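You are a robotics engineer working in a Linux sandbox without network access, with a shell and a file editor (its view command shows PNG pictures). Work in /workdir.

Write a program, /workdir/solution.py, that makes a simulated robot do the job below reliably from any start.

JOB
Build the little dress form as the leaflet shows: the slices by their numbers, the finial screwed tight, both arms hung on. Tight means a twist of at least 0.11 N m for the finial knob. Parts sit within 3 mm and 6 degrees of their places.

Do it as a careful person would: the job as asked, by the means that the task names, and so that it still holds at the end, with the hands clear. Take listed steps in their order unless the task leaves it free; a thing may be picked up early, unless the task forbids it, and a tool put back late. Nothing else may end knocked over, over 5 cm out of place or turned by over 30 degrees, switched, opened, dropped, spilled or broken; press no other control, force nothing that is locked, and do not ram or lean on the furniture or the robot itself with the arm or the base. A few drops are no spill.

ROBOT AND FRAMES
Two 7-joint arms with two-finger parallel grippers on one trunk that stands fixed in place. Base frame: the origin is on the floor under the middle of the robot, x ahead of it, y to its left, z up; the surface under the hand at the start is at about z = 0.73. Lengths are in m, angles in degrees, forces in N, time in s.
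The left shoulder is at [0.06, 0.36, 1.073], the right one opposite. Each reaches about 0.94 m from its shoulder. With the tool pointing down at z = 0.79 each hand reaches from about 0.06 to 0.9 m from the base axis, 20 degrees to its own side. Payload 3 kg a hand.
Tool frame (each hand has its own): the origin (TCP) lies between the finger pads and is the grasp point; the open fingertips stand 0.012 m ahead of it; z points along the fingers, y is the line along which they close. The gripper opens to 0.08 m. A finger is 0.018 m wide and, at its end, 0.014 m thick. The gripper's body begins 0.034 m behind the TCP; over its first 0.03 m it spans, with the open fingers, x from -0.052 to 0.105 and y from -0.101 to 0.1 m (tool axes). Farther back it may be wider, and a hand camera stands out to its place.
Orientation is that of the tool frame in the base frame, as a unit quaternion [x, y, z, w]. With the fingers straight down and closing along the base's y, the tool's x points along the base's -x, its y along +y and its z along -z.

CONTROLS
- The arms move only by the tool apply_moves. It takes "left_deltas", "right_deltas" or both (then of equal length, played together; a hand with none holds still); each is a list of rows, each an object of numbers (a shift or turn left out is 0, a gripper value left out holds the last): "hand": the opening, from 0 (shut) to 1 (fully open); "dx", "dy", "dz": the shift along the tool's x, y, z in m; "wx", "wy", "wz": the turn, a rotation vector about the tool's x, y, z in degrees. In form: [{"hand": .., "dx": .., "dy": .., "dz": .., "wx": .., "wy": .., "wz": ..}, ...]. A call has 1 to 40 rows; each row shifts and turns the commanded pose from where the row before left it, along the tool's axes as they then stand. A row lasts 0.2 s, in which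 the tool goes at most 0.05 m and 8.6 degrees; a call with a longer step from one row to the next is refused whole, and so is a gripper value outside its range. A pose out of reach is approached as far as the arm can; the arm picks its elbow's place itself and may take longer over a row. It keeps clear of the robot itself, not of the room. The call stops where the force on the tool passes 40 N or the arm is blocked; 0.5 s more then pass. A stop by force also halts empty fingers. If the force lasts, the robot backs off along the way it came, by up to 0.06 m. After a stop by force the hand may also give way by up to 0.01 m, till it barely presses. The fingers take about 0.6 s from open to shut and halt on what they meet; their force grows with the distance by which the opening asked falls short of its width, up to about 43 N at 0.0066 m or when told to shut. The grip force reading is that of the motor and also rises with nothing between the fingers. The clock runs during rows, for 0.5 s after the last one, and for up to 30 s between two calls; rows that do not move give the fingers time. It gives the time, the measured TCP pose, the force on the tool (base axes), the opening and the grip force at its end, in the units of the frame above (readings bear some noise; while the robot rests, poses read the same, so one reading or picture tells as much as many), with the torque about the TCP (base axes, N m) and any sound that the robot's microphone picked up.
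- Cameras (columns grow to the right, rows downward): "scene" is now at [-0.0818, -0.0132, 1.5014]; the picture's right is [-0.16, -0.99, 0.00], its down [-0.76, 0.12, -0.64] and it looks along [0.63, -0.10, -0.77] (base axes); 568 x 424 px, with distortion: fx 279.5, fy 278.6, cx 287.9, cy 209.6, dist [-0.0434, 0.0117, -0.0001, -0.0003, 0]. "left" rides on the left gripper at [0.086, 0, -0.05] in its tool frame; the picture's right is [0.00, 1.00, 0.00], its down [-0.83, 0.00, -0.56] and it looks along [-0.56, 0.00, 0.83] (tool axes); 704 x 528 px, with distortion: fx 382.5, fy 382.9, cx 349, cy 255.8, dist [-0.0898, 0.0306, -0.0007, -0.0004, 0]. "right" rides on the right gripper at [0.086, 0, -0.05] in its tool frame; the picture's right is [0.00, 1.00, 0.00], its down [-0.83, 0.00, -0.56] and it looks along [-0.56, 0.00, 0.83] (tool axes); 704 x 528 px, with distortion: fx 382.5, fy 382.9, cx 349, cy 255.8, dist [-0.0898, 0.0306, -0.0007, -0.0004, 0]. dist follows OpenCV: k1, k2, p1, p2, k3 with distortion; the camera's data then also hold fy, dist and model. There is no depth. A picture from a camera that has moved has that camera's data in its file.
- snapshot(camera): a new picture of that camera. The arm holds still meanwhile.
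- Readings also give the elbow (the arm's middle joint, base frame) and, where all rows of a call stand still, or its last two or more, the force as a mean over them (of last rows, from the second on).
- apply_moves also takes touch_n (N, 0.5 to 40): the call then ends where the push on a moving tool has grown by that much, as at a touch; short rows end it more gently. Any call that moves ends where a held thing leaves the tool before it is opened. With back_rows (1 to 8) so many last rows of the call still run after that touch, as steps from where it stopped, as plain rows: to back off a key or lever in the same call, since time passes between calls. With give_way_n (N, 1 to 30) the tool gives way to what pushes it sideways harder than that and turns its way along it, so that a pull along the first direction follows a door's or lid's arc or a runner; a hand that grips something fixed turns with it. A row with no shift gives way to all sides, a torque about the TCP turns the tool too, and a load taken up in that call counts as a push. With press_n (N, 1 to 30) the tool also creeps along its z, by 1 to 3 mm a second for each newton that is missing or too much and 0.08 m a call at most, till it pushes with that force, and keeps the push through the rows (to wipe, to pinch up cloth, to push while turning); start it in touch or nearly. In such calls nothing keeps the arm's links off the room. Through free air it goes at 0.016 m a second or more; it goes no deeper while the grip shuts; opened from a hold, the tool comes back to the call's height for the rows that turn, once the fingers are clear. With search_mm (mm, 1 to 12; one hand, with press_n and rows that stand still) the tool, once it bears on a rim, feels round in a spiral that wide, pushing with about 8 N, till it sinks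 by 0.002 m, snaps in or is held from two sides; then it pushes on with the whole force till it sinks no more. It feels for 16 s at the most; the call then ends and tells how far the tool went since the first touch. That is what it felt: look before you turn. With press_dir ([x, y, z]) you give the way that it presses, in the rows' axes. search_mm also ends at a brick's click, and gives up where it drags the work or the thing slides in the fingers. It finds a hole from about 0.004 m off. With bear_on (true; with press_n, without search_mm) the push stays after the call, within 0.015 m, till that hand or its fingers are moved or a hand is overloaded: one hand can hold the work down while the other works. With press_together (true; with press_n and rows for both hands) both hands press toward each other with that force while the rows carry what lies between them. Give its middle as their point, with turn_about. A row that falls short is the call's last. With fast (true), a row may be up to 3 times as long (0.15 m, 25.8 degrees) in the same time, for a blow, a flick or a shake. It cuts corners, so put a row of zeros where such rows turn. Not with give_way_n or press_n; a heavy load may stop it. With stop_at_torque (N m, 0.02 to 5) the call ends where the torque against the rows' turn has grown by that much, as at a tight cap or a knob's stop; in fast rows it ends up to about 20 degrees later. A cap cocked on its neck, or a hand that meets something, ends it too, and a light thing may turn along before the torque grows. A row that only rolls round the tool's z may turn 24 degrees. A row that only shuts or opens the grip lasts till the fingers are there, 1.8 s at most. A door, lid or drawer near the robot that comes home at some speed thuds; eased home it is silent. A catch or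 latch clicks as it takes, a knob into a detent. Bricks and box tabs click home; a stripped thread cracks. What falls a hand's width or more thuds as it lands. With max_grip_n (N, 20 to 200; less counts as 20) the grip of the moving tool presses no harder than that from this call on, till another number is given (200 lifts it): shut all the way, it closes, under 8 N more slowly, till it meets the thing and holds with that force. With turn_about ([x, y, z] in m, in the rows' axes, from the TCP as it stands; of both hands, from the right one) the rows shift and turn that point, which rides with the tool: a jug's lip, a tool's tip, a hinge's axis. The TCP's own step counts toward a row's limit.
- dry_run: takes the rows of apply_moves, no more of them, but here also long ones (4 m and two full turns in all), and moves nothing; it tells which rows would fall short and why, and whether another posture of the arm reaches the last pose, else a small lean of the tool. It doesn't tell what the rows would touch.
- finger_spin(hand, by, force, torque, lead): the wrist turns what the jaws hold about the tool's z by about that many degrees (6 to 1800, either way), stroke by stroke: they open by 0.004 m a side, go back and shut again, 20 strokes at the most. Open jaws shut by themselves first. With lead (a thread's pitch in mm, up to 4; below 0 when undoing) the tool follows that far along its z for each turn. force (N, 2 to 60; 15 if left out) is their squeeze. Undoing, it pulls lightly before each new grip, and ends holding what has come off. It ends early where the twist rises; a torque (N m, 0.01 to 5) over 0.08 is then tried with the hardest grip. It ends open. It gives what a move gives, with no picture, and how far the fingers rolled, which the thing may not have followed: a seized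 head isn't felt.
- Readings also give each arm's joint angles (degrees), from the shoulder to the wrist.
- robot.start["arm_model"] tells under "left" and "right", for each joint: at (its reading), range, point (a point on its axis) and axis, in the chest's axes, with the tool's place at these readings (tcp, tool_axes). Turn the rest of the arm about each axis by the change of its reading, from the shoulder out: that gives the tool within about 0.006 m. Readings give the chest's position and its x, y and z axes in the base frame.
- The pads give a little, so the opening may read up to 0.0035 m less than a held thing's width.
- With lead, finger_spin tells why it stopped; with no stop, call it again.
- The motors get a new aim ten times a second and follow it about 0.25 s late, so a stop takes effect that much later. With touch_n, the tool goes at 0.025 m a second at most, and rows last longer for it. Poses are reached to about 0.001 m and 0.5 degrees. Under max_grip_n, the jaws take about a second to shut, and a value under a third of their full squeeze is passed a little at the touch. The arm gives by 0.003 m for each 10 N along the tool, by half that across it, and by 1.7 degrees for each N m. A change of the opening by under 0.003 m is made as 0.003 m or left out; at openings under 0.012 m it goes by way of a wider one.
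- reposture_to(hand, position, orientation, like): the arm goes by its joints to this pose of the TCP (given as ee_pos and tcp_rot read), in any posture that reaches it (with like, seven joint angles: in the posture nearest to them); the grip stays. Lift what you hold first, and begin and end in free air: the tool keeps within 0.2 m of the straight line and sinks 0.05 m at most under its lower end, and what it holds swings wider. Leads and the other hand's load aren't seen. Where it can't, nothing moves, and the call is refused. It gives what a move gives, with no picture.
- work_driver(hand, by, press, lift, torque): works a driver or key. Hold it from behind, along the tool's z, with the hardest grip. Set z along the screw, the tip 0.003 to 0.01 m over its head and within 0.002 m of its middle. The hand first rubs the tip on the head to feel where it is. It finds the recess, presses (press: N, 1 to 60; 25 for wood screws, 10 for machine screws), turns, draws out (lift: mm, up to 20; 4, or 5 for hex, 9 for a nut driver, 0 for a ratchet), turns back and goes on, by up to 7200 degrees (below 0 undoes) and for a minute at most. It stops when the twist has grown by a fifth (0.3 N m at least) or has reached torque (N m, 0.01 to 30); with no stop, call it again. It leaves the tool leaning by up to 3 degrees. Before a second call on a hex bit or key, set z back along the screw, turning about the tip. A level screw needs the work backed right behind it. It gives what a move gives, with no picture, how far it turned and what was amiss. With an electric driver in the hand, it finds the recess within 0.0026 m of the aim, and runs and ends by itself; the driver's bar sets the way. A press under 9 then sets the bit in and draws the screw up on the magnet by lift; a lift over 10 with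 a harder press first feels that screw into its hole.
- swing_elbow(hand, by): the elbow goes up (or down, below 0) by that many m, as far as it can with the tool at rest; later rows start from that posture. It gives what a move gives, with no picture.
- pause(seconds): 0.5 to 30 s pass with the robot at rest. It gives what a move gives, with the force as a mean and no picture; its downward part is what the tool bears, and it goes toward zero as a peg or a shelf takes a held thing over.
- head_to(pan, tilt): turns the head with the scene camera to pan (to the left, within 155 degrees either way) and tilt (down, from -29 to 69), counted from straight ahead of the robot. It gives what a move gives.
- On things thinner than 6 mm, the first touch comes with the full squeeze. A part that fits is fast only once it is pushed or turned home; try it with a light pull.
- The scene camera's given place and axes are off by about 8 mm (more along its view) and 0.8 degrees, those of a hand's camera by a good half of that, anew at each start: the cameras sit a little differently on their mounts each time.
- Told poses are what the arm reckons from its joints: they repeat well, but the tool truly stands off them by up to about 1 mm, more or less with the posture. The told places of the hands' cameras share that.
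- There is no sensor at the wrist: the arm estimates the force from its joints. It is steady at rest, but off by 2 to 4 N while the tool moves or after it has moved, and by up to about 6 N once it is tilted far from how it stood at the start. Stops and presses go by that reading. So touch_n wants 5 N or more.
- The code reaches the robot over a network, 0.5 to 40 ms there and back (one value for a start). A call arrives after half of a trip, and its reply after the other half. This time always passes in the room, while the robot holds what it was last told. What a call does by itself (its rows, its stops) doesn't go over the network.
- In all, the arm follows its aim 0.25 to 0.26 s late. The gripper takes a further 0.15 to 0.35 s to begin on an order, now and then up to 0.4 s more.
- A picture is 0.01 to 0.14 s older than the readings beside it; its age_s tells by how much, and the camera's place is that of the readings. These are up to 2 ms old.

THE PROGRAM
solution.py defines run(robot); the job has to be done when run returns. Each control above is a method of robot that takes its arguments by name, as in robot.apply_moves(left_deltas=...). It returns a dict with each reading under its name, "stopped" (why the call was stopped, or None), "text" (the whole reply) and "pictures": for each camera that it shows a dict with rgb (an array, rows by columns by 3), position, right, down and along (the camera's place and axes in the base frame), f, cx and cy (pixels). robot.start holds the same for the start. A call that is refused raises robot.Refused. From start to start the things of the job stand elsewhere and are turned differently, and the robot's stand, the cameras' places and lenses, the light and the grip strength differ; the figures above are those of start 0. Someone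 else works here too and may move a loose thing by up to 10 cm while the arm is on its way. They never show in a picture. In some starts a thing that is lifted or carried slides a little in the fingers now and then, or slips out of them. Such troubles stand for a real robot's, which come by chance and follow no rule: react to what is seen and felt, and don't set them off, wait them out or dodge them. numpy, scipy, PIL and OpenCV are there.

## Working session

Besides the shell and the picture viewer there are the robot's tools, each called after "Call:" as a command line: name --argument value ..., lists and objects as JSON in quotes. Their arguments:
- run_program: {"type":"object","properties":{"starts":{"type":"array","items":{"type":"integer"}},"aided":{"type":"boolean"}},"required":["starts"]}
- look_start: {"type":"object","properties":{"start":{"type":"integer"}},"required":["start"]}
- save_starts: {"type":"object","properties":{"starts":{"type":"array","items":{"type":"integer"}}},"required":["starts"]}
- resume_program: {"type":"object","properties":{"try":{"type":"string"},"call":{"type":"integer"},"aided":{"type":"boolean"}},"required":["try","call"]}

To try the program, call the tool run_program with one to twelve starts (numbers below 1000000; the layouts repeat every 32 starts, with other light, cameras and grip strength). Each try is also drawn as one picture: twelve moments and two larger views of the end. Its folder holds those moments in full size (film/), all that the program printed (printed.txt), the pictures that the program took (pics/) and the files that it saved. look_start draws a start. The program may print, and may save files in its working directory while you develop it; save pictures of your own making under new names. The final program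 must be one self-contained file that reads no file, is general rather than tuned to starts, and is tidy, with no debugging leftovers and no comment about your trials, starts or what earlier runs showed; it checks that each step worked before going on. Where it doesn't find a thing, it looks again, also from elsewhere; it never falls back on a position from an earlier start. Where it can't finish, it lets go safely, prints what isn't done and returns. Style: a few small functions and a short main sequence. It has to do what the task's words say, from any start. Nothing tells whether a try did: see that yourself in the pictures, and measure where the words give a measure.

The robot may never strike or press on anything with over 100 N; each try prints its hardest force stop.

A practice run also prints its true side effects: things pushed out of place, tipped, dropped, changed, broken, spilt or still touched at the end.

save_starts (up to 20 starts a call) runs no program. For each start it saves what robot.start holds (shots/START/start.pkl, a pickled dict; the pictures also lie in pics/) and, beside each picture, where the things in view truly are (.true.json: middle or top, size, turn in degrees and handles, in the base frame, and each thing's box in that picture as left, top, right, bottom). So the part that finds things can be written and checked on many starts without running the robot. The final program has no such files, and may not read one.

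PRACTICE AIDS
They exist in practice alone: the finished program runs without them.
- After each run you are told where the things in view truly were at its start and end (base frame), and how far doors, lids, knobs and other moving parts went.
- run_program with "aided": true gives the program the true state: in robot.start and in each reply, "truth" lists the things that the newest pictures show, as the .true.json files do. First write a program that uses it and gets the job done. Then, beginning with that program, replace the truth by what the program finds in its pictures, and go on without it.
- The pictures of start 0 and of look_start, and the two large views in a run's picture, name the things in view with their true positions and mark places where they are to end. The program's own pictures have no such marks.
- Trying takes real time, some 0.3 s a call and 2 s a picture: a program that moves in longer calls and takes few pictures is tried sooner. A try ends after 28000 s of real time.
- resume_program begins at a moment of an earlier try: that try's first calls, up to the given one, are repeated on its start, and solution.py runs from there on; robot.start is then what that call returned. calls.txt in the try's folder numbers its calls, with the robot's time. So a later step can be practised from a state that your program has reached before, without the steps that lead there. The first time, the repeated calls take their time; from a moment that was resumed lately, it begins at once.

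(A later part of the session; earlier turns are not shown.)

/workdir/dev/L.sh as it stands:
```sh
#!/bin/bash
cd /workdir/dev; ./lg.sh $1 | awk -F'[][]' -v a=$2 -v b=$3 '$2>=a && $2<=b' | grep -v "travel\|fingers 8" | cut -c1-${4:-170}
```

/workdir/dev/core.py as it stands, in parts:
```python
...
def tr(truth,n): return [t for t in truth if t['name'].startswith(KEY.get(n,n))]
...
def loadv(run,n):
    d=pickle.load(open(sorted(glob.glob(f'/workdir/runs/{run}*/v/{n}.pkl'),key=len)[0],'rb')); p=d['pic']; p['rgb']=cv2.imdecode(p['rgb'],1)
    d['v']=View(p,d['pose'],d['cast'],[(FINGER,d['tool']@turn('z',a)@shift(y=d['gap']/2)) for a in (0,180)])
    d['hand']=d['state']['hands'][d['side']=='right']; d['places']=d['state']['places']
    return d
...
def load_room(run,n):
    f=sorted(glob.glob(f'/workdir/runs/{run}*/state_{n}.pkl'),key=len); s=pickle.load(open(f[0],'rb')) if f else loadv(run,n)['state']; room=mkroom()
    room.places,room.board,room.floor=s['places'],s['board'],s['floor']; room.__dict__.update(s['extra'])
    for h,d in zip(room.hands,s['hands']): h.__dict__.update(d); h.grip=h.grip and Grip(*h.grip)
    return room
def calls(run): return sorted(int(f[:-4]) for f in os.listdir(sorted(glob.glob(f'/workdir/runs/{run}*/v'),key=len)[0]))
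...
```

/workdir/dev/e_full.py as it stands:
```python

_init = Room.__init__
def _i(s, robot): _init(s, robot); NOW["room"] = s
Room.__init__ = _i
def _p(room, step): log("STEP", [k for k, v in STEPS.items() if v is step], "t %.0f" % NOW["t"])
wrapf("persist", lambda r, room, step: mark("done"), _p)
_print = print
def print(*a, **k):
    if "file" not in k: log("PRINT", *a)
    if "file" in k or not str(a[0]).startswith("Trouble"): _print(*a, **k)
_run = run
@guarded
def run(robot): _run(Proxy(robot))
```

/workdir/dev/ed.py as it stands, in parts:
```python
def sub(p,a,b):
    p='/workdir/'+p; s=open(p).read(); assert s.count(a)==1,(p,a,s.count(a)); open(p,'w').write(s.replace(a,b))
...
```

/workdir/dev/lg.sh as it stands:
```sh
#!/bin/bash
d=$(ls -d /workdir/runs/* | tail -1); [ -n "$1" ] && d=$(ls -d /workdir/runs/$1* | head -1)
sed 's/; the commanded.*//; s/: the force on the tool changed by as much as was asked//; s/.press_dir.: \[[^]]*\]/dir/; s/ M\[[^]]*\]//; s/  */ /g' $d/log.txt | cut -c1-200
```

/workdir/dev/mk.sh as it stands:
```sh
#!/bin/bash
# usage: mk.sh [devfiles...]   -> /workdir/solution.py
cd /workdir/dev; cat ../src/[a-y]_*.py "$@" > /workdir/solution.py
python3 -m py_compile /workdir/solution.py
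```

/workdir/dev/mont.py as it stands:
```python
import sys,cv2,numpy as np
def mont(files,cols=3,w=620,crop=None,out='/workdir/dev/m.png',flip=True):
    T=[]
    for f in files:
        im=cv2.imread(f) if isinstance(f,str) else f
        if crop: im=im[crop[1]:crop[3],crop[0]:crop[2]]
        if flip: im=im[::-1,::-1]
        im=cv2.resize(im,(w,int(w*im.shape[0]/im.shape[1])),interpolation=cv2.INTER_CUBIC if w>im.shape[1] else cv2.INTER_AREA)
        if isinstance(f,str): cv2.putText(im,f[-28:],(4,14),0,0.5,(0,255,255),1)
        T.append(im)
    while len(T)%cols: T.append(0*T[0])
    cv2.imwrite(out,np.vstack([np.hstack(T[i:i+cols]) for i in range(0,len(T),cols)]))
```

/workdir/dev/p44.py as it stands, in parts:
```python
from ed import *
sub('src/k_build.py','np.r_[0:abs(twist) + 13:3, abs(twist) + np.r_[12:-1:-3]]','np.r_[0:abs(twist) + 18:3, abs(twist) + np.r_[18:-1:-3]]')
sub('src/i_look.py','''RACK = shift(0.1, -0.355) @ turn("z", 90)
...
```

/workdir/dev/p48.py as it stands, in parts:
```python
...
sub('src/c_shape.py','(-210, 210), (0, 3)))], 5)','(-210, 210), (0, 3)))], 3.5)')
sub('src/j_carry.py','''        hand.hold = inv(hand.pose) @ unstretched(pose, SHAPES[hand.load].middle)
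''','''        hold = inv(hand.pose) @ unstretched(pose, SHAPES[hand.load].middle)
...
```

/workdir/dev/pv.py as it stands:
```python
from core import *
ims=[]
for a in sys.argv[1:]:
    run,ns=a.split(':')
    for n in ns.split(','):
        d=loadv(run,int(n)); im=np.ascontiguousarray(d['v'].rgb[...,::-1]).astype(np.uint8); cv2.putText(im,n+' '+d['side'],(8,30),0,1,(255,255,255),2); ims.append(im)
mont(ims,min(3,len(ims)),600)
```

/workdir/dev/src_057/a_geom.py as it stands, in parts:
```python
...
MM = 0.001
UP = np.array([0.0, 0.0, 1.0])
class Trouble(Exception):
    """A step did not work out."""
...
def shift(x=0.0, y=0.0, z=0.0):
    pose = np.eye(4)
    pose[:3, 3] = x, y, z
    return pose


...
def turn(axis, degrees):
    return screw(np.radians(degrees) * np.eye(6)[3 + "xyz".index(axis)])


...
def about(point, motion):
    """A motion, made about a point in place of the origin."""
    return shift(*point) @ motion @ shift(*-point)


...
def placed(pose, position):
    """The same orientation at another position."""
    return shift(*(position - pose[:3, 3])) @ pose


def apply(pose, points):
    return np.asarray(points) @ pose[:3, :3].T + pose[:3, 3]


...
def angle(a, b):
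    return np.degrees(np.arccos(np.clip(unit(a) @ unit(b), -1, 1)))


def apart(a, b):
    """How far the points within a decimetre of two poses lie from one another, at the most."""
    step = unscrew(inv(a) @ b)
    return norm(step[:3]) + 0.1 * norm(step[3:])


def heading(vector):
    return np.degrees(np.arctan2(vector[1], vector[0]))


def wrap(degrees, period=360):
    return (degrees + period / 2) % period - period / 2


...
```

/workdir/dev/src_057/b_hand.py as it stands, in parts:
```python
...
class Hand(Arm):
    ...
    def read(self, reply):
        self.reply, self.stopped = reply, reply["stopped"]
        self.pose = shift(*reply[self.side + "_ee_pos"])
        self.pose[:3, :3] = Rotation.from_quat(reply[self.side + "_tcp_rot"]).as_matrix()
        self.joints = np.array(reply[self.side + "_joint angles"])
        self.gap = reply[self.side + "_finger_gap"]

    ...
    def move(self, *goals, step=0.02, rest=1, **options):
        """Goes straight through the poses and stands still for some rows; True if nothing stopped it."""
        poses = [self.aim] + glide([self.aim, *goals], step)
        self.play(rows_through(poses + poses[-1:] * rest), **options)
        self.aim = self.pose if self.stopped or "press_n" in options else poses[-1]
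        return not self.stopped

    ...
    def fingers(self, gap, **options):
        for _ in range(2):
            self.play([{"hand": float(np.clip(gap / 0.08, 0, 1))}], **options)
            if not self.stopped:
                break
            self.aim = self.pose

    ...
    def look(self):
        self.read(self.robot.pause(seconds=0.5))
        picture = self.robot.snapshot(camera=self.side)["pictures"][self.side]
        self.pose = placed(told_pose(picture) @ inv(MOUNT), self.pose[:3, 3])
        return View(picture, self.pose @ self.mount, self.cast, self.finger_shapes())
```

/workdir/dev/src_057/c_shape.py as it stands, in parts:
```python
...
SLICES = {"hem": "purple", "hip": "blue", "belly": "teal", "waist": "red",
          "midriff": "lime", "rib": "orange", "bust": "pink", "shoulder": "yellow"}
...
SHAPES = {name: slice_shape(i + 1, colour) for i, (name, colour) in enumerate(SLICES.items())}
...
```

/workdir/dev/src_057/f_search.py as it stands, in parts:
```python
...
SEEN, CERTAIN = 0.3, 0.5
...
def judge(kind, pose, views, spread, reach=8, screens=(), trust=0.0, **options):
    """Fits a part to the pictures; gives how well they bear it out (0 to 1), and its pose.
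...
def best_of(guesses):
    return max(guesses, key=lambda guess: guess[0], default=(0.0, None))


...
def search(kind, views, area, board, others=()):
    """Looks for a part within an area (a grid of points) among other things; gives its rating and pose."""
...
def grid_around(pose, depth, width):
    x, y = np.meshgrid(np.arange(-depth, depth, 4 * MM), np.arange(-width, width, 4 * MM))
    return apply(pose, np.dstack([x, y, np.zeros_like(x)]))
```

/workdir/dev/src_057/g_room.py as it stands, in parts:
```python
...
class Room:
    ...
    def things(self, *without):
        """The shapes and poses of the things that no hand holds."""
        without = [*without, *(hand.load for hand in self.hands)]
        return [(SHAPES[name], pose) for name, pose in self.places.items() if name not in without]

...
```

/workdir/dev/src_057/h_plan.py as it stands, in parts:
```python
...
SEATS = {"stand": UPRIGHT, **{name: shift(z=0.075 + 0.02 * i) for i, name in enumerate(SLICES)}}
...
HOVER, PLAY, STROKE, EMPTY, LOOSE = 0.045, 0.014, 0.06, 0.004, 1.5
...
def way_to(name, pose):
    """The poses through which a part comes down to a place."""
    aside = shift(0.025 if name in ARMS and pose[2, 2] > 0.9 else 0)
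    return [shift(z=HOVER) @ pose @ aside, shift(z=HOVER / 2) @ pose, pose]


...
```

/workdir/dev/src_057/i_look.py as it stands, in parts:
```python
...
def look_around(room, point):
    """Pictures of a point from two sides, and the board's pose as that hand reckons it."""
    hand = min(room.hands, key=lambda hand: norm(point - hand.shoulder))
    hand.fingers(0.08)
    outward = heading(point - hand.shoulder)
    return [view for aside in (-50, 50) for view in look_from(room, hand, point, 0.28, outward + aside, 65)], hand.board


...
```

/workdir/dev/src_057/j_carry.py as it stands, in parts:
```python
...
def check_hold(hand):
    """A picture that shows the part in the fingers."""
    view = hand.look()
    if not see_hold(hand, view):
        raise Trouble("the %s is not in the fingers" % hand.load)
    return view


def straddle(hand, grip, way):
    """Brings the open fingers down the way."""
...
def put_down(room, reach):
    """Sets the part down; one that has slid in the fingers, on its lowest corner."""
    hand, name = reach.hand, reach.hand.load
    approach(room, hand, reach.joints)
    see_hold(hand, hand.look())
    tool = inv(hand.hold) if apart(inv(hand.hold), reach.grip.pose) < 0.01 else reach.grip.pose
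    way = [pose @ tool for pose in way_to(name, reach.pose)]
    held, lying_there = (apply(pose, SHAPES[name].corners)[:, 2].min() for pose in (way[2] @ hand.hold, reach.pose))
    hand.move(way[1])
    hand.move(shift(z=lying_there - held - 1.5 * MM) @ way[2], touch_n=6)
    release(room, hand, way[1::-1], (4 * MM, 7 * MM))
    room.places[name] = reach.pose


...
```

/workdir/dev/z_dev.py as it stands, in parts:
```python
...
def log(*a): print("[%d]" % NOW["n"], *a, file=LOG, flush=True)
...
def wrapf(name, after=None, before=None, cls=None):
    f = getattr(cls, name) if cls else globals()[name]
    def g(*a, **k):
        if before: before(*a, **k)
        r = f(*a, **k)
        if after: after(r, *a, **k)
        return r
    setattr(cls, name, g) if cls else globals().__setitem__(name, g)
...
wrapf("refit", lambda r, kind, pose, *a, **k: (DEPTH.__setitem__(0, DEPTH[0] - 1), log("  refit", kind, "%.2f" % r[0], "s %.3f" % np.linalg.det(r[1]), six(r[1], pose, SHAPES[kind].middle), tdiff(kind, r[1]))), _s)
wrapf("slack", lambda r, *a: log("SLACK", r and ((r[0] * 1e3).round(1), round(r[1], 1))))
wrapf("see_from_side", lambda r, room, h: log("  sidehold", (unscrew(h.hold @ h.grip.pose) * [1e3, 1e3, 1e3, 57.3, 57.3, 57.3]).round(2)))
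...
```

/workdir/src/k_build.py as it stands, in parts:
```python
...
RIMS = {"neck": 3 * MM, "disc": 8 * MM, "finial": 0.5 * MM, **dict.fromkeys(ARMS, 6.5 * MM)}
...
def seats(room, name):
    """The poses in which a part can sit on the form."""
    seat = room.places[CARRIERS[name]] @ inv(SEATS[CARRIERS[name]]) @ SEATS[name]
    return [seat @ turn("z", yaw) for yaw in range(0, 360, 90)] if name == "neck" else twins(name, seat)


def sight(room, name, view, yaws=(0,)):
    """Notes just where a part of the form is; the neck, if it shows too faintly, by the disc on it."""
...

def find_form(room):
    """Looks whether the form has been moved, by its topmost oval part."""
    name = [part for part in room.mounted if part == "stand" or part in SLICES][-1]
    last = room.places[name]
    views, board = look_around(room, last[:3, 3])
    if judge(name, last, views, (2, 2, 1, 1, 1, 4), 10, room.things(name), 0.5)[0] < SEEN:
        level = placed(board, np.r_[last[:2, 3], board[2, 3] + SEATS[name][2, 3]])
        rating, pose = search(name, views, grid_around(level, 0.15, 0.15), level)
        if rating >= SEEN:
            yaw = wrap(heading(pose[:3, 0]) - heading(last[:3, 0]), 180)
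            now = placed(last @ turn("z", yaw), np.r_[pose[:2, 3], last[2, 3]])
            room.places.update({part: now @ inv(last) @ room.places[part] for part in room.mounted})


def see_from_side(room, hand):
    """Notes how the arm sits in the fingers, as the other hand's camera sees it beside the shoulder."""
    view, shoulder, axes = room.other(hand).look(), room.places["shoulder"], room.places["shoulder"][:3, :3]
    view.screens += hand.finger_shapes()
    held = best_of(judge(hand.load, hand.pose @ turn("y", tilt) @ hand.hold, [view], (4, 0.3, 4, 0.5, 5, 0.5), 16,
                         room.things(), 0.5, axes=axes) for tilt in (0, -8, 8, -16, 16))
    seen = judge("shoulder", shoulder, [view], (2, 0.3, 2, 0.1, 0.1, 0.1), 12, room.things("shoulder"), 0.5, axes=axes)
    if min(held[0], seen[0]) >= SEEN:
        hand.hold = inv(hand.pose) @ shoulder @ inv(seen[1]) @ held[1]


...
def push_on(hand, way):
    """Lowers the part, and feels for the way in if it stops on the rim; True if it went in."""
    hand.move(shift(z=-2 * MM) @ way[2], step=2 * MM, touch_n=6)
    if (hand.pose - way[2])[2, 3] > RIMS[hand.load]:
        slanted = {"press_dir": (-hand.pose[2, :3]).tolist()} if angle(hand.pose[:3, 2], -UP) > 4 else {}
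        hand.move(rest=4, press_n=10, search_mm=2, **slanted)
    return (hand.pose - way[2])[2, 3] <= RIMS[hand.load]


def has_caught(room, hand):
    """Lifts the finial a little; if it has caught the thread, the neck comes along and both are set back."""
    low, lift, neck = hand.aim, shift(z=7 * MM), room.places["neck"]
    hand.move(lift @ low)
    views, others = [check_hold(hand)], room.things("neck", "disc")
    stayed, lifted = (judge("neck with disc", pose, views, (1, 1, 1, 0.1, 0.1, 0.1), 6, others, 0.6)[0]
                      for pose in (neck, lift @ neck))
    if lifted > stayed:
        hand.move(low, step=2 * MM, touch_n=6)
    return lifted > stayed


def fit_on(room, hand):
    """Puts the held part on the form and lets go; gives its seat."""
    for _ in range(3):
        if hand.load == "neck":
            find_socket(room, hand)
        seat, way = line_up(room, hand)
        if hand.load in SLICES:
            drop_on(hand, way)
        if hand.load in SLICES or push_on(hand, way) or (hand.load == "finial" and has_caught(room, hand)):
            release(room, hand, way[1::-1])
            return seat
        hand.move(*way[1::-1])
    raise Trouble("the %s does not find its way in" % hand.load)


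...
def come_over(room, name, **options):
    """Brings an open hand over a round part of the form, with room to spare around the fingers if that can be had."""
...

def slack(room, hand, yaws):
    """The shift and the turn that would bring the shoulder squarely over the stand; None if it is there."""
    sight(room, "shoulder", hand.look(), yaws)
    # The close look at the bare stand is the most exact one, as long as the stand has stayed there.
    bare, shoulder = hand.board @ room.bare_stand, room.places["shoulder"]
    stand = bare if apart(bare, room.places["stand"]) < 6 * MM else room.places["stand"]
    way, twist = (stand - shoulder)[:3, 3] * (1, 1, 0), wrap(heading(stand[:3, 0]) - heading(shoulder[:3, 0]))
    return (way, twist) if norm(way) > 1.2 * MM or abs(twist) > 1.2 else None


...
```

```bash
cd /workdir; cat src/d_view.py; sed -n 140,232p src/f_search.py
```

```text
# ---------------------------------------------------------------- pictures

# For each material: the two ends of its range of tints (log red and log blue over green, counted from
# the board's green), the tolerance around them, and its least and greatest brightness.
TINTS = {"linen": ((0.43, 0.03), (0.46, 0.0), 0.04, 35, 255),
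         "wood": ((0.53, -0.11), (0.62, -0.26), 0.05, 35, 255),
         "walnut": ((0.57, 0.03), (0.72, -0.06), 0.05, 0, 150),
         "black": ((0.38, 0.15), (0.48, 0.0), 0.08, 0, 120),
         "paper": ((0.38, 0.13), (0.42, 0.06), 0.04, 70, 255),
         "brass": ((0.55, -0.55), (0.6, -1.4), (0.17, 0.08), 0, 255),
         "purple": ((0.56, 0.4), (0.8, 0.85), 0.08, 0, 255),
         "blue": ((0.27, 0.42), (-0.05, 0.75), 0.09, 0, 255),
         "teal": ((0.08, 0.14), (-0.55, 0.19), 0.045, 0, 255),
         "red": ((0.9, 0.04), (1.6, 0.08), 0.08, 0, 255),
         "lime": ((0.1, -0.15), (-0.2, -0.3), 0.055, 0, 255),
         "orange": ((0.76, -0.22), (1.0, -0.6), 0.07, 0, 255),
         "pink": ((0.7, 0.26), (0.92, 0.36), 0.06, 0, 255),
         "yellow": ((0.54, -0.48), (0.6, -1.1), 0.08, 0, 255)}


def tint(colour):
    return np.log(colour[..., ::2] + 4) - np.log(colour[..., 1:2] + 4)


class View:
    """A picture, the pose and colour cast of its camera, and the shapes (with poses) that screen it."""

    def __init__(self, picture, pose, cast=None, screens=()):
        self.rgb = picture["rgb"].astype(np.float32)
        self.lens = np.array([[picture["f"], 0, picture["cx"]], [0, picture["fy"], picture["cy"]], [0, 0, 1]])
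        self.distortion = np.array(picture["dist"], float)
        self.pose, self.cast, self.screens, self.maps = pose, cast, list(screens), {}

    def project(self, points):
        """The pixels of points in the base frame."""
        local = apply(inv(self.pose), points)
        x, y = np.moveaxis(local[..., :2] / np.maximum(local[..., 2:], 1e-3), -1, 0).clip(-2, 2)
        k1, k2, p1, p2, k3 = self.distortion
        rr = x * x + y * y
        scale = 1 + rr * (k1 + rr * (k2 + rr * k3)) + 2 * p1 * y + 2 * p2 * x
        return np.stack([x * scale + p2 * rr, y * scale + p1 * rr], -1) * self.lens.diagonal()[:2] + self.lens[:2, 2]

    def onto(self, pixels, z):
        """Where the rays through the pixels meet the level plane at height z."""
        flat = cv2.undistortPointsIter(np.array(pixels, float).reshape(-1, 1, 2), self.lens, self.distortion,
                                       None, None, (3, 20, 1e-6)).reshape(-1, 2)
        rays = np.c_[flat, np.ones(len(flat))] @ self.pose[:3, :3].T
        return self.pose[:3, 3] + rays * ((z - self.pose[2, 3]) / np.minimum(rays[:, 2:], -1e-3))

    def sample(self, pixels, image=None):
        image = self.rgb if image is None else image
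        flat = pixels.reshape(-1, 2).astype(np.float32)
        padded = np.resize(flat, (len(flat) // 512 + 1, 512, 2)) if len(flat) else np.zeros((1, 1, 2), np.float32)
        values = cv2.remap(image, padded, None, cv2.INTER_LINEAR, borderMode=cv2.BORDER_REPLICATE)
        return values.reshape(-1, *image.shape[2:])[:len(flat)].reshape(pixels.shape[:-1] + image.shape[2:])

    def frames(self, points, border=3):
        pixels = self.project(points)
        return ((pixels > border) & (pixels < np.array(self.rgb.shape[1::-1]) - border)).all(-1)

    def shows(self, points, screens=()):
        """Which points lie in the picture and behind no screen."""
        seen = self.frames(points)
        for shape, pose in self.screens + list(screens):
            eye, local = inv(pose)[:3] @ self.pose[:, 3], apply(inv(pose), points[seen])
            near = norm(np.cross(unit(local - eye), shape.middle - eye), axis=1) < shape.radius
            seen[np.flatnonzero(seen)[near]] = ~shape.hides(eye, local[near])
        return seen

    def outline(self, shape, pose, screens=()):
        """Points on the shape's creases and contours that show, and the way they run."""
        points, ways, normals = shape.edges[:, 0], shape.edges[:, 1], shape.edges[:, 2:]
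        facing = np.einsum("nij,nj->ni", normals, inv(pose)[:3] @ self.pose[:, 3] - points) > 0
        crease = (normals[:, 0] * normals[:, 1]).sum(1) < 0.6
        keep = np.flatnonzero((facing[:, 0] != facing[:, 1]) | (facing.all(1) & crease))
        keep = keep[self.shows(apply(pose, points[keep]), [(shape, pose), *screens])]
        return points[keep], ways[keep]

    def likeness(self, material):
        """For each pixel, how much it looks like that material (0 to 1)."""
        if material not in self.maps:
            first, last, tolerance, dark, bright = TINTS[material]
            smooth, way = cv2.GaussianBlur(self.rgb, (0, 0), 0.7), np.float32(np.subtract(last, first) / tolerance)
            off = (tint(smooth) - np.float32(self.cast + first)) / np.float32(tolerance)
            off -= (off @ way / (way @ way)).clip(0, 1)[..., None] * way
            lit = (smooth[..., 1] >= dark) & (smooth[..., 1] <= bright)
            self.maps[material] = np.exp(-(off[..., 0] ** 2 + off[..., 1] ** 2) / 2) * lit
        return self.maps[material]

    def contrast(self, pixels, normals, offsets):
        """How sharply the picture changes across an edge, at these offsets from each of its pixels."""
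        along = np.linspace(-1.5, 1.5, 3)[:, None, None, None] * normals[:, None, ::-1] * (1, -1)
        colour = self.sample(pixels[:, None] + offsets[:, None] * normals[:, None] + along).mean(0)
        change = gaussian_filter1d(colour, 1.4, axis=1, order=1, mode="nearest") * 2
        shade = (change * unit(colour + 5)).sum(2)
        hue = np.maximum((change ** 2).sum(2) - shade ** 2, 0)
        return np.sqrt(shade ** 2 + 16 * hue) / (norm(colour.mean(1), axis=1, keepdims=True) + 30)


def fit(shape, pose, views, spread, reach=8, screens=(), squeeze=np.zeros(3), axes=np.eye(3)):
    """Moves a shape till its edges lie on those in the pictures; gives its pose and the share that do.

    spread: how far it may be off, along (mm) and about (degrees) the axes; reach: in pixels;
    squeeze: the line along which the shape may be narrower or wider.
    """
    stiff = block_diag(axes, axes, 1) / np.r_[np.multiply(spread[:3], MM), np.radians(spread[3:]), 0.03]
    prior, drift = stiff @ stiff.T, np.zeros(7)
    for width in (reach, max(reach / 2, 3), 3):
        offsets, middle = np.arange(-width - 2, width + 2.1, 0.5), apply(pose, shape.middle)
        found = [edge_evidence(view, shape, pose, offsets, screens) for view in views]
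        if sum(len(points) for points, _, _ in found) < 12:
            return pose, 0.0
        points, across, evidence = (np.concatenate(column) for column in zip(*found))
        slopes = np.c_[across, np.cross(points - middle, across), (across @ squeeze) * ((points - middle) @ squeeze)]
        step = np.zeros(7)
        for blur in np.geomspace(width / 2.5, 0.8, 12):
            weights = evidence * np.exp(-0.5 * ((offsets - (slopes @ step)[:, None]) / blur) ** 2)
            total = weights.sum(1) + 1e-9
            trust = total / (total + 0.4) / (6 * max(blur, 1) ** 2)
            step = np.linalg.solve((slopes.T * trust) @ slopes + prior,
                                   slopes.T @ (trust * (weights @ offsets) / total) - prior @ drift)
        pose, drift = about(middle, screw(step) @ stretch(squeeze, 1 + step[6])) @ pose, drift + step
    exposure = min(1, max(len(points) for points, _, _ in found) * shape.spacing / (2 * shape.radius))
    return pose, exposure ** 2 * np.mean(np.max(evidence * (abs(offsets - (slopes @ step)[:, None]) < 0.6), axis=1))


def edge_evidence(view, shape, pose, offsets, screens):
    """The shape's edge points, how a shift moves each across its edge in the picture, and where edges are seen."""
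    points, ways = view.outline(shape, pose, screens)
    points, ways = apply(pose, points), ways @ pose[:3, :3].T
    pixels = view.project(points)
    motion = (view.project(points[:, None] + 1e-5 * np.eye(3)) - pixels[:, None]) / 1e-5
    normals = unit(np.einsum("ni,nij->nj", ways, motion))[:, ::-1] * (1, -1)
    contrast = view.contrast(pixels, normals, offsets)
    crest = maximum_filter1d(contrast, 7, axis=1) + 1e-6
    evidence = (contrast / crest) ** 4 * crest ** 2 / (crest ** 2 + 0.05 ** 2)
    return points, np.einsum("nij,nj->ni", motion, normals), evidence
    """Fits a part that may have shifted and tipped a good deal; gives its rating and pose."""
    def tried(guess):
        return judge(kind, guess, views, (4, 4, 4, 10, 10, 10), 14, screens, **options)

    found = judge(kind, pose, views, (2, 2, 2, 4, 4, 4), 14, screens, **options)
    if found[0] < CERTAIN:
        found = best_of([found, tried(climb(kind, pose, views, screens))])
    lots = np.random.default_rng(0).normal(0, (0.004,) * 3 + (0.2,) * 3, (20, 6))
    for lot in np.r_[lots, lots / 3]:
        if found[0] < CERTAIN:
            guess = found[1] if found[0] > 0.2 else pose
            found = best_of([found, tried(guess @ about(SHAPES[kind].middle, screw(lot)))])
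    return found


def guesses_at(kind, rest, views, area, board, others):
    """For a part that lies in one way: at each likely spot, the poses that match the pictures' colours best."""
    shape, least = SHAPES[kind], 0.1
    for spot in colour_spots(kind, rest, views, area, board, others):
        close, yaws = nearest(views, spot + 0.02 * UP, 2), range(0, 360, 15 if kind in ARMS else 45)
        match, pose = best_of(sweep(kind, rest, spot, close, board, yaws, 2 * MM + shape.radius / 14))
        if match > least:
            turned = sweep(kind, rest, apply(pose, shape.middle), close, board, range(0, 360, 12), 1.5 * MM)
            matches = np.array([match for match, _ in turned])
            crests = (matches == maximum_filter1d(matches, 5, mode="wrap")) & (matches >= 0.7 * matches.max())
            least = max(least, 0.4 * matches.max())
            yield [turned[index][1] for index in np.argsort(-matches) if crests[index]][:3]


def search(kind, views, area, board, others=()):
    """Looks for a part within an area (a grid of points) among other things; gives its rating and pose."""
    def close(pose):
        return nearest(views, apply(pose, SHAPES[kind].middle))

    def tried(pose):
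        rating, pose = judge(kind, pose, close(pose), (5, 5, 3, 4, 4, 10), 8, others)
        return rating * (overlap(kind, pose, others) < 0.05), pose

    found, rough = [], []
    for poses in (poses for rest in KINDS[kind][1] for poses in guesses_at(kind, rest, views, area, board, others)):
        found += map(tried, poses)
        rough.append(poses[0])
        if best_of(found)[0] > CERTAIN + 0.15 * (kind not in SLICES):
            break
    for pose in rough:
        if best_of(found)[0] < CERTAIN:
            found.append(tried(climb(kind, pose, close(pose), others)))
    rating, pose = best_of(found)
    for _ in range(2):
        rating, pose = best_of(map(tried, lookalikes(kind, pose))) if rating else (0, None)
        if 0.1 < rating < CERTAIN:
            rating, pose = tried(refit(kind, pose, close(pose), others)[1])
    return rating, pose


def laid_down(kind, rating, pose, views, board, others):
    """For a part that looks much the same however it is tipped: a way of lying at rest, if one fits about as well."""
    shape, fits = SHAPES[kind], [(rating - 0.15, pose)]
    middle = apply(pose, shape.middle)
    for view, rest in itertools.product(views[:1], KINDS[kind][1]):
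        height = apply(settled(shape, shift(*middle) @ rest @ shift(*-shape.middle), board), shape.middle)[2]
        for yaw in range(0, 1 if rest is UPRIGHT else 360, 20):
            way = turn("z", heading(pose[:3, 2]) + yaw) @ rest @ shift(*-shape.middle)
            guess = shift(*view.onto(view.project(middle), height)[0]) @ way
            fits.append(judge(kind, guess, views, (3, 3, 1, 1, 1, 6), 8, others))
    return best_of(fits)[1]


def find_leaflet(view, board):
    """The leaflet stands behind the board, where it hides the table's wood; gives its rating and pose."""
    face = block((0,), np.arange(-0.245, 0.25, 0.014), np.arange(-0.021, 0.12, 0.014))
    outside = np.where((abs(face[:, 1]) > 0.21) | (face[:, 2] < 0), 1, -1)
    shifts, guesses = block(np.arange(-0.12, 0.15, 0.01), np.arange(-0.3, 0.3, 0.01), (0,)), []
    for yaw in range(-24, 25, 3):
        pose = board @ shift(0.33, 0, TABLE_Z - BOARD_Z) @ turn("z", yaw)
        points = apply(pose @ shift(-0.096, 0, 0.004) @ turn("y", 28), face) + shifts[:, None]
        match = np.sqrt(view.sample(view.project(points), view.likeness("wood"))) @ outside
        guesses.append((match.max(), shift(*shifts[match.argmax()]) @ pose))
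    return best_of(fit(SHAPES["leaflet"], pose, [view], (20, 20, 2, 0.5, 0.5, 4), 10)[::-1]
                   for _, pose in sorted(guesses, key=lambda guess: -guess[0])[:4])


def refit_leaflet(pose, views):
    """The leaflet's pose as closer views show it, if they do."""
    pose = shift(*pose[:2, 3], TABLE_Z) @ turn("z", heading(pose[:3, 0]))
    fits = [fit(SHAPES["leaflet"], pose @ shift(x), views, (15, 15, 0.3, 0.1, 0.1, 3), 20)[::-1]
            for x in (-0.025, 0, 0.025)]
    return best_of([(CERTAIN, pose), *fits])[1]


def grid_around(pose, depth, width):
    x, y = np.meshgrid(np.arange(-depth, depth, 4 * MM), np.arange(-width, width, 4 * MM))
    return apply(pose, np.dstack([x, y, np.zeros_like(x)]))
```

```bash
cd /workdir/dev; ./L.sh 058_start307 478 507 200 | awk '/judge/{k=$1; if($4>b[k]){b[k]=$4; l[k]=$0}; next} /SLACK/{print l[$1]} {print}'; echo; ./L.sh 058_start300 575 640 200 | awk '/judge/{k=$1; if($4>b[k]){b[k]=$4; l[k]=$0}; next} /SLACK/{print l[$1]} /SLACK|PRINT|STEP/{print}'; python3 pv.py 058_start307:489,502,505
```

```text
[478] refit finial 0.80 s 1.000 [ 1.63 -0.39 -0.08 0.11 0.48 -0.04] T [ 1. 0. -0.] yaw -124.0 tilt 0.5/0
[478] SEATED finial True
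[478] MARK done real 2244
[478] STEP ['mounting the first arm'] t 855
[486] judge shoulder 0.62 [ 0.7 1.71 -0.47 -0.02 0.02 5.85] T [0.6 1.3 0.4] yaw -0.1 tilt 0.0/0
[486] SLACK (array([-0.9, -0.8, -0. ]), np.float64(14.9))
[487] fingers 44 {} F[-1.8 -2.2 -0.6] gap 42.9/0
[488] move l {} err [-0.06 -0.07 0.2 0.01 -0. 0.16] F[-1.7 -2.2 0.5] gap 42.9/0
[489] move l {'touch_n': 8} err [-0.36 0.03 -0.5 0.01 -0. 0.16] F[-2. -1.8 1.8] gap 42.9/0
[490] fingers 0 {'max_grip_n': 20} F[-2.3 -1.8 1.7] gap 28.1/18
[491] move l {} err [ 0.06 0.13 -0.2 0. -0.13 0.3 ] F[-1.5 -1.9 1.8] gap 28.1/21
[493] judge shoulder 0.80 [ 1.22 0.03 -0.19 -0. -0. -1.78] T [0.7 1.7 0.3] yaw 0.6 tilt 0.0/0
[493] SLACK (array([-1.2, -0. , -0. ]), np.float64(1.8))
[494] move l {} err [ 0.32 0.48 -0.3 0.03 -0. 0.03] F[-1.3 -1. 1.9] gap 27.8/20
[496] judge shoulder 0.80 [ 0.79 0.19 -0.06 -0.02 0. -1.74] T [0.3 1.8 0.3] yaw 0.6 tilt 0.0/0
[496] SLACK (array([-0.8, -0.2, -0. ]), np.float64(1.7))
[497] move l {} err [ 0.15 0.61 -0. 0.02 -0.06 -0.21] F[-1. -1.5 2. ] gap 27.8/19
[499] judge shoulder 0.78 [ 0.99 0.16 -0. -0. -0. 1.68] T [1.5 1.7 0.3] yaw -0.9 tilt 0.0/0
[499] SLACK (array([-0.5, 0.1, -0. ]), np.float64(1.9))
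[500] move l {} err [ 0.35 0.71 -0.1 -0.04 -0.08 -0.15] F[-1.6 -2.1 2.2] gap 27.8/20
[502] judge shoulder 0.75 [ 0.99 0.66 -0.06 -0.01 -0. 1.62] T [1.5 2.2 0.2] yaw -2.0 tilt 0.0/1
[502] SLACK (array([-1. , -0.6, -0. ]), np.float64(3.4))
[503] move l {} err [-0.47 0.08 -0. 0.07 0.05 0.12] F[-1.1 -0.4 2.1] gap 27.8/19
[505] judge shoulder 0.80 [-0.1 -0.08 -0.17 0.05 -0. 2.46] T [2.4 2.5 0. ] yaw -3.2 tilt 0.0/1
[505] SLACK (array([ 0.1, 0.1, -0. ]), np.float64(2.5))
[506] fingers 44 {} F[-1.3 -1.5 0.9] gap 43.7/0
[507] move l {} err [ 0.3 0.2 -0.2 0. 0. 0. ] F[-2.3 -1.7 0.7] gap 43.7/0
[507] TAKE first arm right w22 tilt -20 cost 0.96

[580] judge shoulder 0.48 [ 0.69 -0.65 -0.49 -0.02 0. -3.34] T [-0.4 -0.3 0.2] yaw 0.6 tilt 0.0/0
[580] SLACK (array([-0.4, 0.7, -0. ]), np.float64(14.6))
[587] judge shoulder 0.45 [-1.21 -0.3 -0.03 0.01 -0.01 -1.05] T [0.1 1. 0.2] yaw -1.8 tilt 0.0/1
[587] SLACK (array([ 1.2, 0.3, -0. ]), np.float64(1.0))
[590] judge shoulder 0.41 [-0.81 0.18 0.14 0.02 -0.02 1.4 ] T [0.5 2.5 0.3] yaw -5.4 tilt 0.0/1
[590] SLACK (array([ 0.8, -0.2, -0. ]), np.float64(3.6))
[593] judge shoulder 0.40 [-1.07 -0.8 -0.52 0.03 -0.01 1.24] T [ 0.2 2.6 -0.2] yaw -5.6 tilt 0.0/1
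[593] SLACK (array([ 1.1, 0.8, -0. ]), np.float64(3.8))
[596] judge shoulder 0.35 [-1.42 -1.23 -0.09 0.04 -0.02 0.79] T [0.8 3.1 0.7] yaw -6.0 tilt 0.0/2
[596] SLACK (array([ 1.4, 1.2, -0. ]), np.float64(4.2))
[599] judge shoulder 0.36 [-1.34 -1.33 -0.08 0.04 -0.02 0.9 ] T [0.9 3. 0.7] yaw -5.9 tilt 0.0/1
[599] SLACK (array([ 1.3, 1.3, -0. ]), np.float64(4.1))
[601] PRINT Trouble: the slices stay twisted
[616] judge shoulder 0.63 [ 1.23 0.74 0.65 -0.04 0.05 -3.75] T [0.2 0.7 0.3] yaw 0.3 tilt 0.1/0
[616] SLACK (array([ 0.1, 0.6, -0. ]), np.float64(-2.1))
[623] judge shoulder 0.72 [-0.33 0.15 0.45 -0.04 -0.02 0.93] T [-0. 0.5 -0.2] yaw 0.1 tilt 0.0/0
[623] SLACK NoneTraceback (most recent call last):
  File "/workdir/dev/pv.py", line 6, in <module>
    d=loadv(run,int(n)); im=np.ascontiguousarray(d['v'].rgb[...,::-1]).astype(np.uint8); cv2.putText(im,n+' '+d['side'],(8,30),0,1,(255,255,255),2); ims.append(im)
  File "/workdir/dev/core.py", line 39, in loadv
    d=pickle.load(open(sorted(glob.glob(f'/workdir/runs/{run}*/v/{n}.pkl'),key=len)[0],'rb')); p=d['pic']; p['rgb']=cv2.imdecode(p['rgb'],1)
                       ~~~~~~~~~~~~~~~~~~~~~~~~~~~~~~~~~~~~~~~~~~~~~~~~~~~~~~~~~~~~^^^
IndexError: list index out of range
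```

```bash
cd /workdir/dev; ./L.sh 058_start301 84 118 220 | grep -v "judge\|refit\|search"; echo; ./L.sh 058_start303 58 76 220 | grep -v "judge\|refit\|search"; echo; ./L.sh 058_start305 88 106 220 | grep -v "judge\|refit\|search"
```

```text
[88] fingers 66 {} F[ 0.9 -1. -0.7] gap 65.9/0
[89] move r {} err [-0.09 0.2 -0.02 0. -0.21 -0.03] F[ 1.3 -0.6 -0.7] gap 65.9/0
[90] move r {'touch_n': 8} err [ 0.01 -0. 0.18 0. -0.21 -0.03] F[ 0.5 -1.1 -0.1] gap 65.9/0
[91] fingers 0 {'max_grip_n': 30} F[ 0.4 -1.1 0. ] gap 43.3/30
[92] move r {} err [-0.49 0.1 0.08 0.01 0.14 -0.03] F[ 1.6 0. -1.6] gap 43.3/30
[94] hold [-0.1 0.29 -0.42 0.18 0.74 0.56]
[94] PUT [ 0.48 -0.1 0.74] right w52 tilt -0 cost 1.51
[98] hold [ 0.1 0.31 -0.66 0.21 1.16 0.84]
[99] move r {} err [-0.28 -0.42 0.32 0.25 0.13 -0.03] F[ 0.2 0.1 -0.8] gap 43.0/30
[100] apply_moves stopped in row 3 (right hand): the force on the tool passed its limit at 40 N (the readings are from after the stop)
[100] move r {'touch_n': 6} err [-0.08 -0.12 2.12 0.13 0.13 -0.04] F[ 1.7 -1.3 -1.4] gap 43.0/29
[101] fingers 63 {} F[ 1.7 -1.4 -1.1] gap 63.0/0
[102] move r {} err [ 0.12 -0.52 0.02 0.13 0.02 -0.04] F[ 0.9 0.3 -0.9] gap 63.0/0
[105] TAKE finial right w29 tilt -15 cost 3.77
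[111] fingers 43 {} F[ 0.8 -2.3 -1.5] gap 43.0/0
[112] move r {} err [-0.21 -0.3 -0.25 0. -0.13 -0.02] F[ 0.1 -2.7 -1.4] gap 43.0/0
[113] move r {'touch_n': 8} err [ 0.39 0.5 -0.25 0. -0.13 -0.02] F[ 0.8 -0.9 -0.4] gap 43.0/0
[114] fingers 0 {'max_grip_n': 30} F[ 0.5 -0.9 -0.4] gap 28.6/30
[115] apply_moves stopped in row 5 (right hand): the held thing left the tool
[115] move r {} err [-0.21 0.3 -0.55 0. -0.13 -0.02] F[ 1.4 -0.8 -1.5] gap 18.5/0
[117] hold [ 0.57 0.07 -0.31 -0.11 0.07 0.01]
[117] PRINT Trouble: the finial is not in the fingers

[58] move r {'touch_n': 8} err [-0.6 -0.04 0.16 0.26 0.02 0.04] F[-1.4 -0.5 1.6] gap 25.9/0
[59] fingers 0 {'max_grip_n': 30} F[-1.4 -0.1 1.8] gap 9.2/23
[60] move r {} err [-0.1 -0.14 -0.04 0.26 0.13 0.04] F[ 2.4 -1.6 0.5] gap 9.2/23
[62] hold [-0.44 -1.12 0.29 0.06 -0.01 0.05]
[62] PUT [ 0.43 -0.22 0.74] right w11 tilt -0 cost 2.06
[66] hold [-0.31 -1.12 0.19 0.18 0.02 0.06]
[67] move r {} err [-0.52 -0.35 -0.14 0.01 -0.27 0.1 ] F[-1.1 1.5 1.2] gap 9.2/23
[68] apply_moves stopped in row 3 (right hand): the force on the tool passed its limit at 40 N (the readings are from after the stop)
[68] move r {'touch_n': 6} err [-0.42 -0.15 1.36 0.01 -0.27 0.1 ] F[-0.6 1.5 0.1] gap 9.2/23
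[69] fingers 25 {} F[-1.1 1.4 0.8] gap 25.2/0
[70] move r {} err [-0.52 -0.55 -0.54 0.04 0.25 0.1 ] F[ 1.3 0.9 -1.4] gap 25.2/0
[73] MARK done real 365
[73] STEP ['mounting the hem'] t 128
[73] TAKE hem right w38 tilt -0 cost 0.37

[90] hold [ 0.17 -0.04 0.03 0.05 0.01 -0.3 ]
[91] move r {} err [-0.16 0.17 0.11 -0.15 0.14 0.21] F[-0.4 1.2 -2.8] gap 33.0/29
[93] hold [ 0.15 0.01 0.1 0.16 -0.2 -0.21]
[94] move r {} err [-0.43 -0.63 0.14 0.17 -0.05 -0.11] F[-0.8 0.6 -1.1] gap 33.0/29
[96] hold [ 0.11 -0.01 0.21 0.05 -0.31 -0.22]
[97] move r {} err [-0.4 -0.39 -0.06 -0.11 0.01 -0.1 ] F[-0.2 0.6 -1.5] gap 33.0/30
[98] apply_moves stopped in row 11 (right hand)
[98] move r {'touch_n': 6} err [ 0.1 -0.19 2.14 -0.11 0.01 -0.1 ] F[-0.3 0.4 0.7] gap 33.0/29
[99] fingers 40 {} F[-0.7 0.4 0.8] gap 40.1/0
[100] apply_moves stopped in row 7 (right hand): the force on the tool passed its limit at 40 N (the readings are from after the stop)
[100] move r {'touch_n': 7} err [ 0.3 -0.39 1.74 -0.11 0.01 -0.1 ] F[-1.9 0.2 -0.8] gap 40.1/0
[101] move r {} err [-0.3 -0.1 -0.1 -0. 0. 0.07] F[-1.7 -1. -1.7] gap 40.1/0
[101] HEIGHT [-0. -0.5 1.6]
[102] fingers 52 {} F[-1.7 -1. -1.6] gap 52.0/0
[103] move r {} err [-0. 0.11 -0.16 -0.11 0.01 -0.1 ] F[ 0.9 1.5 -2. ] gap 52.0/0
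```

```bash
cd /workdir; python3 - <<'E'
import glob,re,numpy as np
np.set_printoptions(suppress=True,precision=1,linewidth=200)
H={}
first=[];last=[]
for f in sorted(glob.glob('runs/05[1-8]_start*/log.txt')):
    name=None; best={}; prev=None
    for l in open(f):
        m=re.search(r'TAKE (\w+( arm)?)',l)
        if m: name=m.group(1)
        m=re.search(r'HEIGHT \[(.*)\]',l)
        if m: H.setdefault(name,[]).append((np.array(m.group(1).split(),float),f[5:17],l.split()[0]))
        m=re.match(r'\[(\d+)\]\s+judge shoulder ([\d.]+) .*T \[(.*)\] yaw ([-\d.]+) tilt [\d.]+/(\d+)',l)
        if m:
            k=int(m.group(1))
            if float(m.group(2))>best.get(k,(0,))[0]: best[k]=(float(m.group(2)),*map(float,m.group(3).split()),float(m.group(4)),int(m.group(5)))
        m=re.match(r'\[(\d+)\] SLACK',l)
        if m:
            k=int(m.group(1))
            if k in best: (last if prev and k-prev<9 else first).append(best[k])
            prev=k
for n in ('neck','disc','finial','first arm','second arm'):
    r=sorted(H[n],key=lambda x:-np.hypot(*x[0][:2]))
    print(n,len(r),[(x[0].tolist(),x[1][:3]+x[1][9:]) for x in r[:6]])
for t,a in (('unloaded',first),('loaded',last)):
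    a=np.array(a); d=np.hypot(a[:,1],a[:,2])
    print(t,len(a),'rating',np.percentile(a[:,0]*100,[0,5,50]),'xy',np.percentile(d,[50,90,97,100]),'yaw',np.percentile(abs(a[:,4]),[50,90,97,100]),'tilted',np.mean(a[:,5]>0))
E
```

```text
neck 65 [([-1.9, -3.2, -4.6], '055164'), ([-2.8, -2.4, 4.1], '056173'), ([3.0, 0.5, -5.2], '052121'), ([-2.3, -1.8, -3.9], '056185'), ([-1.4, 1.8, -5.7], '053133'), ([1.6, -1.5, 6.5], '055170')]
disc 60 [([-0.7, 1.1, -3.1], '056196'), ([0.9, 0.5, -0.0], '052123'), ([1.0, -0.0, 0.3], '055171'), ([0.8, 0.5, -0.2], '053128'), ([0.9, 0.0, -0.2], '053125'), ([0.7, 0.5, -0.5], '058210')]
finial 48 [([-2.1, 1.8, -1.4], '055169'), ([1.9, 0.5, 2.0], '058220'), ([-0.3, -1.6, -1.9], '053130'), ([-1.4, -0.3, -0.5], '058303'), ([-0.2, 1.3, -0.9], '053132'), ([0.4, -0.7, -0.3], '053133')]
first arm 54 [([0.2, 6.3, 0.8], '058307'), ([1.8, 0.7, 3.2], '053129'), ([-0.1, 1.9, -0.7], '053144'), ([1.6, 0.9, 3.2], '055161'), ([1.3, -0.8, 0.8], '055165'), ([1.5, -0.1, 2.1], '05147/')]
second arm 53 [([1.7, 2.9, -2.7], '056198'), ([0.4, 2.2, -1.8], '052116'), ([-0.2, 1.3, 3.0], '055162'), ([-1.2, 0.5, -1.9], '056196'), ([-0.3, 1.0, 3.7], '055169'), ([-0.5, 0.9, 3.3], '053132')]
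unloaded 188 rating [31. 42. 56.] xy [0.6 1.2 1.5 4.4] yaw [0.3 0.6 0.7 2. ] tilted 0.0
loaded 206 rating [35. 48. 66.] xy [0.7 1.6 2.3 3.5] yaw [0.5 1.9 3.5 6. ] tilted 0.0970873786407767
```

```bash
cd /workdir/dev; python3 - <<'E'
from ed import *
import re
p='/workdir/src/k_build.py'; s=open(p).read()
a=s.index('def has_caught'); b=s.index('def fit_on')
s=s[:a]+'''def has_caught(room, hand):
    """Lifts the finial a little; if it has caught the thread, the neck comes along and both are set back."""
    low, neck = hand.aim, room.places["neck"]
    hand.move(shift(z=9 * MM) @ low)
    views, others = [check_hold(hand)], room.things("neck", "disc")
    pose = best_of(judge("neck with disc", shift(z=rise * MM) @ neck, views, (1, 1, 0.5, 0.1, 0.1, 0.1), 6, others, 0.6)
                   for rise in range(10))[1]
    caught = (pose - neck)[2, 3] > 3 * MM
    if caught:
        hand.move(low, step=2 * MM, touch_n=6)
    return caught


'''+s[b:]
a=s.index('def slack')
s=s[:a]+'''def slack(room, hand):
    """The shift and the turn that would bring the shoulder squarely over the stand."""
    sight(room, "shoulder", hand.look(), range(-20, 21, 5))
    # The close look at the bare stand is the most exact one, as long as the stand has stayed there.
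    bare, shoulder = hand.board @ room.bare_stand, room.places["shoulder"]
    stand = bare if apart(bare, room.places["stand"]) < 6 * MM else room.places["stand"]
    return (stand - shoulder)[:3, 3] * (1, 1, 0), wrap(heading(stand[:3, 0]) - heading(shoulder[:3, 0]))


def straighten(room):
    """The slices shift and wind up within the play of their pegs; brings them back in line by the neck."""
    for _ in range(4):
        hand, grip, pose, _, _ = come_over(room, "neck")
        way, twist = slack(room, hand)
        if norm(way) < 1.2 * MM and abs(twist) < 1.2:
            return
        straddle(hand, grip, [step @ grip.pose for step in way_to("neck", placed(pose, seats(room, "neck")[0][:3, 3]))])
        hand.fingers(0, max_grip_n=20)
        # Turned too far and back, a wound-up stack shares the turn out among its joints.
        yaws = np.r_[0:abs(twist) + 18:3, abs(twist) + np.r_[18:-1:-3]] if abs(twist) > 6 else [abs(twist)]
        axis = room.places["shoulder"][:3, 3]
        hand.move(*(shift(*way) @ about(axis, turn("z", np.sign(twist) * yaw)) @ hand.aim for yaw in yaws))
        room.places["shoulder"] = shift(*way) @ room.places["shoulder"] @ turn("z", twist)
        hand.fingers(grip.width + PLAY)
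        hand.move(shift(z=HOVER) @ hand.pose, step=0.01)
    if norm(way) > 3 * MM or abs(twist) > 4:
        raise Trouble("the slices stay out of line")
'''
a=s.index('def find_form'); b=s.index('def see_from_side')
s=s[:a]+'''def find_form(room):
    """Looks afresh for the form's topmost oval part; if that is far from the stand, the whole form has been moved."""
    name = [part for part in room.mounted if part == "stand" or part in SLICES][-1]
    last = room.places[name]
    views, board = look_around(room, last[:3, 3])
    level = placed(board, np.r_[last[:2, 3], board[2, 3] + SEATS[name][2, 3]])
    rating, pose = best_of([judge(name, last, views, (2, 2, 1, 1, 1, 4), 10, room.things(name)),
                            search(name, views, grid_around(level, 0.15, 0.15), level)])
    if rating >= SEEN:
        yaw = wrap(heading(pose[:3, 0]) - heading(last[:3, 0]), 180)
        now = placed(last @ turn("z", yaw), np.r_[pose[:2, 3], last[2, 3]])
        moved = room.mounted if norm((now - room.places["stand"])[:2, 3]) > 8 * MM else [name]
        room.places.update({part: now @ inv(last) @ room.places[part] for part in moved})


'''+s[b:]
open(p,'w').write(s)
sub('src/k_build.py','''    return (hand.pose - way[2])[2, 3] <= RIMS[hand.load]
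''','''    off = (hand.pose - way[2])[:3, 3]
    return off[2] <= RIMS[hand.load] and norm(off[:2]) < 5 * MM
''')
sub('src/j_carry.py','''@ way[2], touch_n=6)
    release''','''@ way[2], step=2 * MM, touch_n=6)
    release''')
sub('dev/z_dev.py','''log("SLACK", r and ((r[0] * 1e3).round(1), round(r[1], 1)))''','''log("SLACK", (r[0] * 1e3).round(1), "%.1f" % r[1])''')
E
cat > t121.py <<'E'
from core import *
import re
# find_form's fits on saved pairs of look-around views
room=load_room('058_start307',607)
C=[n for n in calls('058_start307') if 578<n<640]
print(C)
for n in C:
    d=loadv('058_start307',n); print(n,d['side'],d['pose'][:3,3],d['pose'][:3,2])
E
python3 t121.py; grep -n "def wrap" -A4 ../src/a_geom.py
```

```text
[586, 589, 596, 599, 607, 615, 618, 625, 628, 636]
586 right [0.57 0.04 1.21] [ 0.39 -0.15 -0.91]
589 right [ 0.65 -0.12  1.21] [ 0.08  0.42 -0.91]
596 left [0.64 0.16 1.21] [ 0.09 -0.41 -0.91]
599 left [ 0.56 -0.01  1.21] [ 0.39  0.16 -0.91]
607 right [ 0.58 -0.05  1.02] [ 0.88  0.44 -0.19]
615 right [0.57 0.04 1.21] [ 0.39 -0.14 -0.91]
618 right [ 0.65 -0.12  1.21] [ 0.08  0.41 -0.91]
625 left [0.64 0.16 1.21] [ 0.09 -0.41 -0.91]
628 left [ 0.56 -0.01  1.21] [ 0.39  0.16 -0.91]
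636 right [ 0.58 -0.05  1.02] [ 0.88  0.44 -0.19]
96:def wrap(degrees, period=360):
97-    return (degrees + period / 2) % period - period / 2
98-
99-
100-DOWN = turn("y", 180)
```

```bash
cd /workdir/dev; cat > t121.py <<'E'
from core import *
for ns in ((586,589),(596,599)):
    room=load_room('058_start307',596); ds=[loadv('058_start307',n) for n in ns]; t=tr(ds[0]['truth'],'shoulder')[0]
    look_around=lambda room,p:([d['v'] for d in ds],ds[0]['hand']['board'])
    err=lambda:((apply(room.places['shoulder'],SHAPES['shoulder'].middle)-t['centre'])*1e3,heading(room.places['shoulder'][:3,0])-t['yaw'])
    print(err()); st=room.places['stand']; t0=time.time(); find_form(room); print(err(),apart(st,room.places['stand']),time.time()-t0)
E
python3 t121.py
cat > e_catch.py <<'E'
_po = push_on
def push_on(hand, way):
    if hand.load == "finial":
        hand.move(shift(z=3.6 * MM) @ way[2], step=2 * MM, touch_n=6); hand.move(shift(z=-4 * MM) @ hand.aim, step=0.01) if 0 else None
        low = hand.aim; hand.aim = shift(z=3.5 * MM) @ hand.aim
        log("CATCH-NO begin"); neck = NOW["room"].places["neck"]
        hand.aim = low; hand.move(shift(z=5 * MM) @ low); views = [check_hold(hand)]
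        pose = best_of(judge("neck with disc", shift(z=rise * MM) @ neck, views, (1, 1, 0.5, 0.1, 0.1, 0.1), 6, NOW["room"].things("neck", "disc"), 0.6) for rise in range(10))[1]
        log("CATCH-NO %.1f" % ((pose - neck)[2, 3] * 1e3))
        hand.move(shift(z=-2 * MM) @ way[2], step=2 * MM, touch_n=6)
        slanted = {"press_dir": (-hand.pose[2, :3]).tolist()} if angle(hand.pose[:3, 2], -UP) > 4 else {}
        hand.move(rest=4, press_n=10, search_mm=2, **slanted); log("HEIGHT", ((hand.pose - way[2])[:3, 3] * 1e3).round(1)); log("CATCH-YES begin")
        return False
    return _po(hand, way)
wrapf("has_caught", lambda r, *a: log("CAUGHT", r))
E
./mk.sh z_dev.py e_full.py e_catch.py; awk 'length>120{print FILENAME": "FNR}' ../src/*.py
```

```text
(array([-2.85,  8.47, -0.57]), np.float64(-3.163207447234427))
Traceback (most recent call last):
  File "/workdir/dev/t121.py", line 6, in <module>
    print(err()); st=room.places['stand']; t0=time.time(); find_form(room); print(err(),apart(st,room.places['stand']),time.time()-t0)
                                                           ~~~~~~~~~^^^^^^
  File "all", line 1746, in find_form
  File "all", line 1477, in look_around
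  File "all", line 264, in fingers
  File "all", line 236, in play
AttributeError: 'Hand' object has no attribute 'robot'
```

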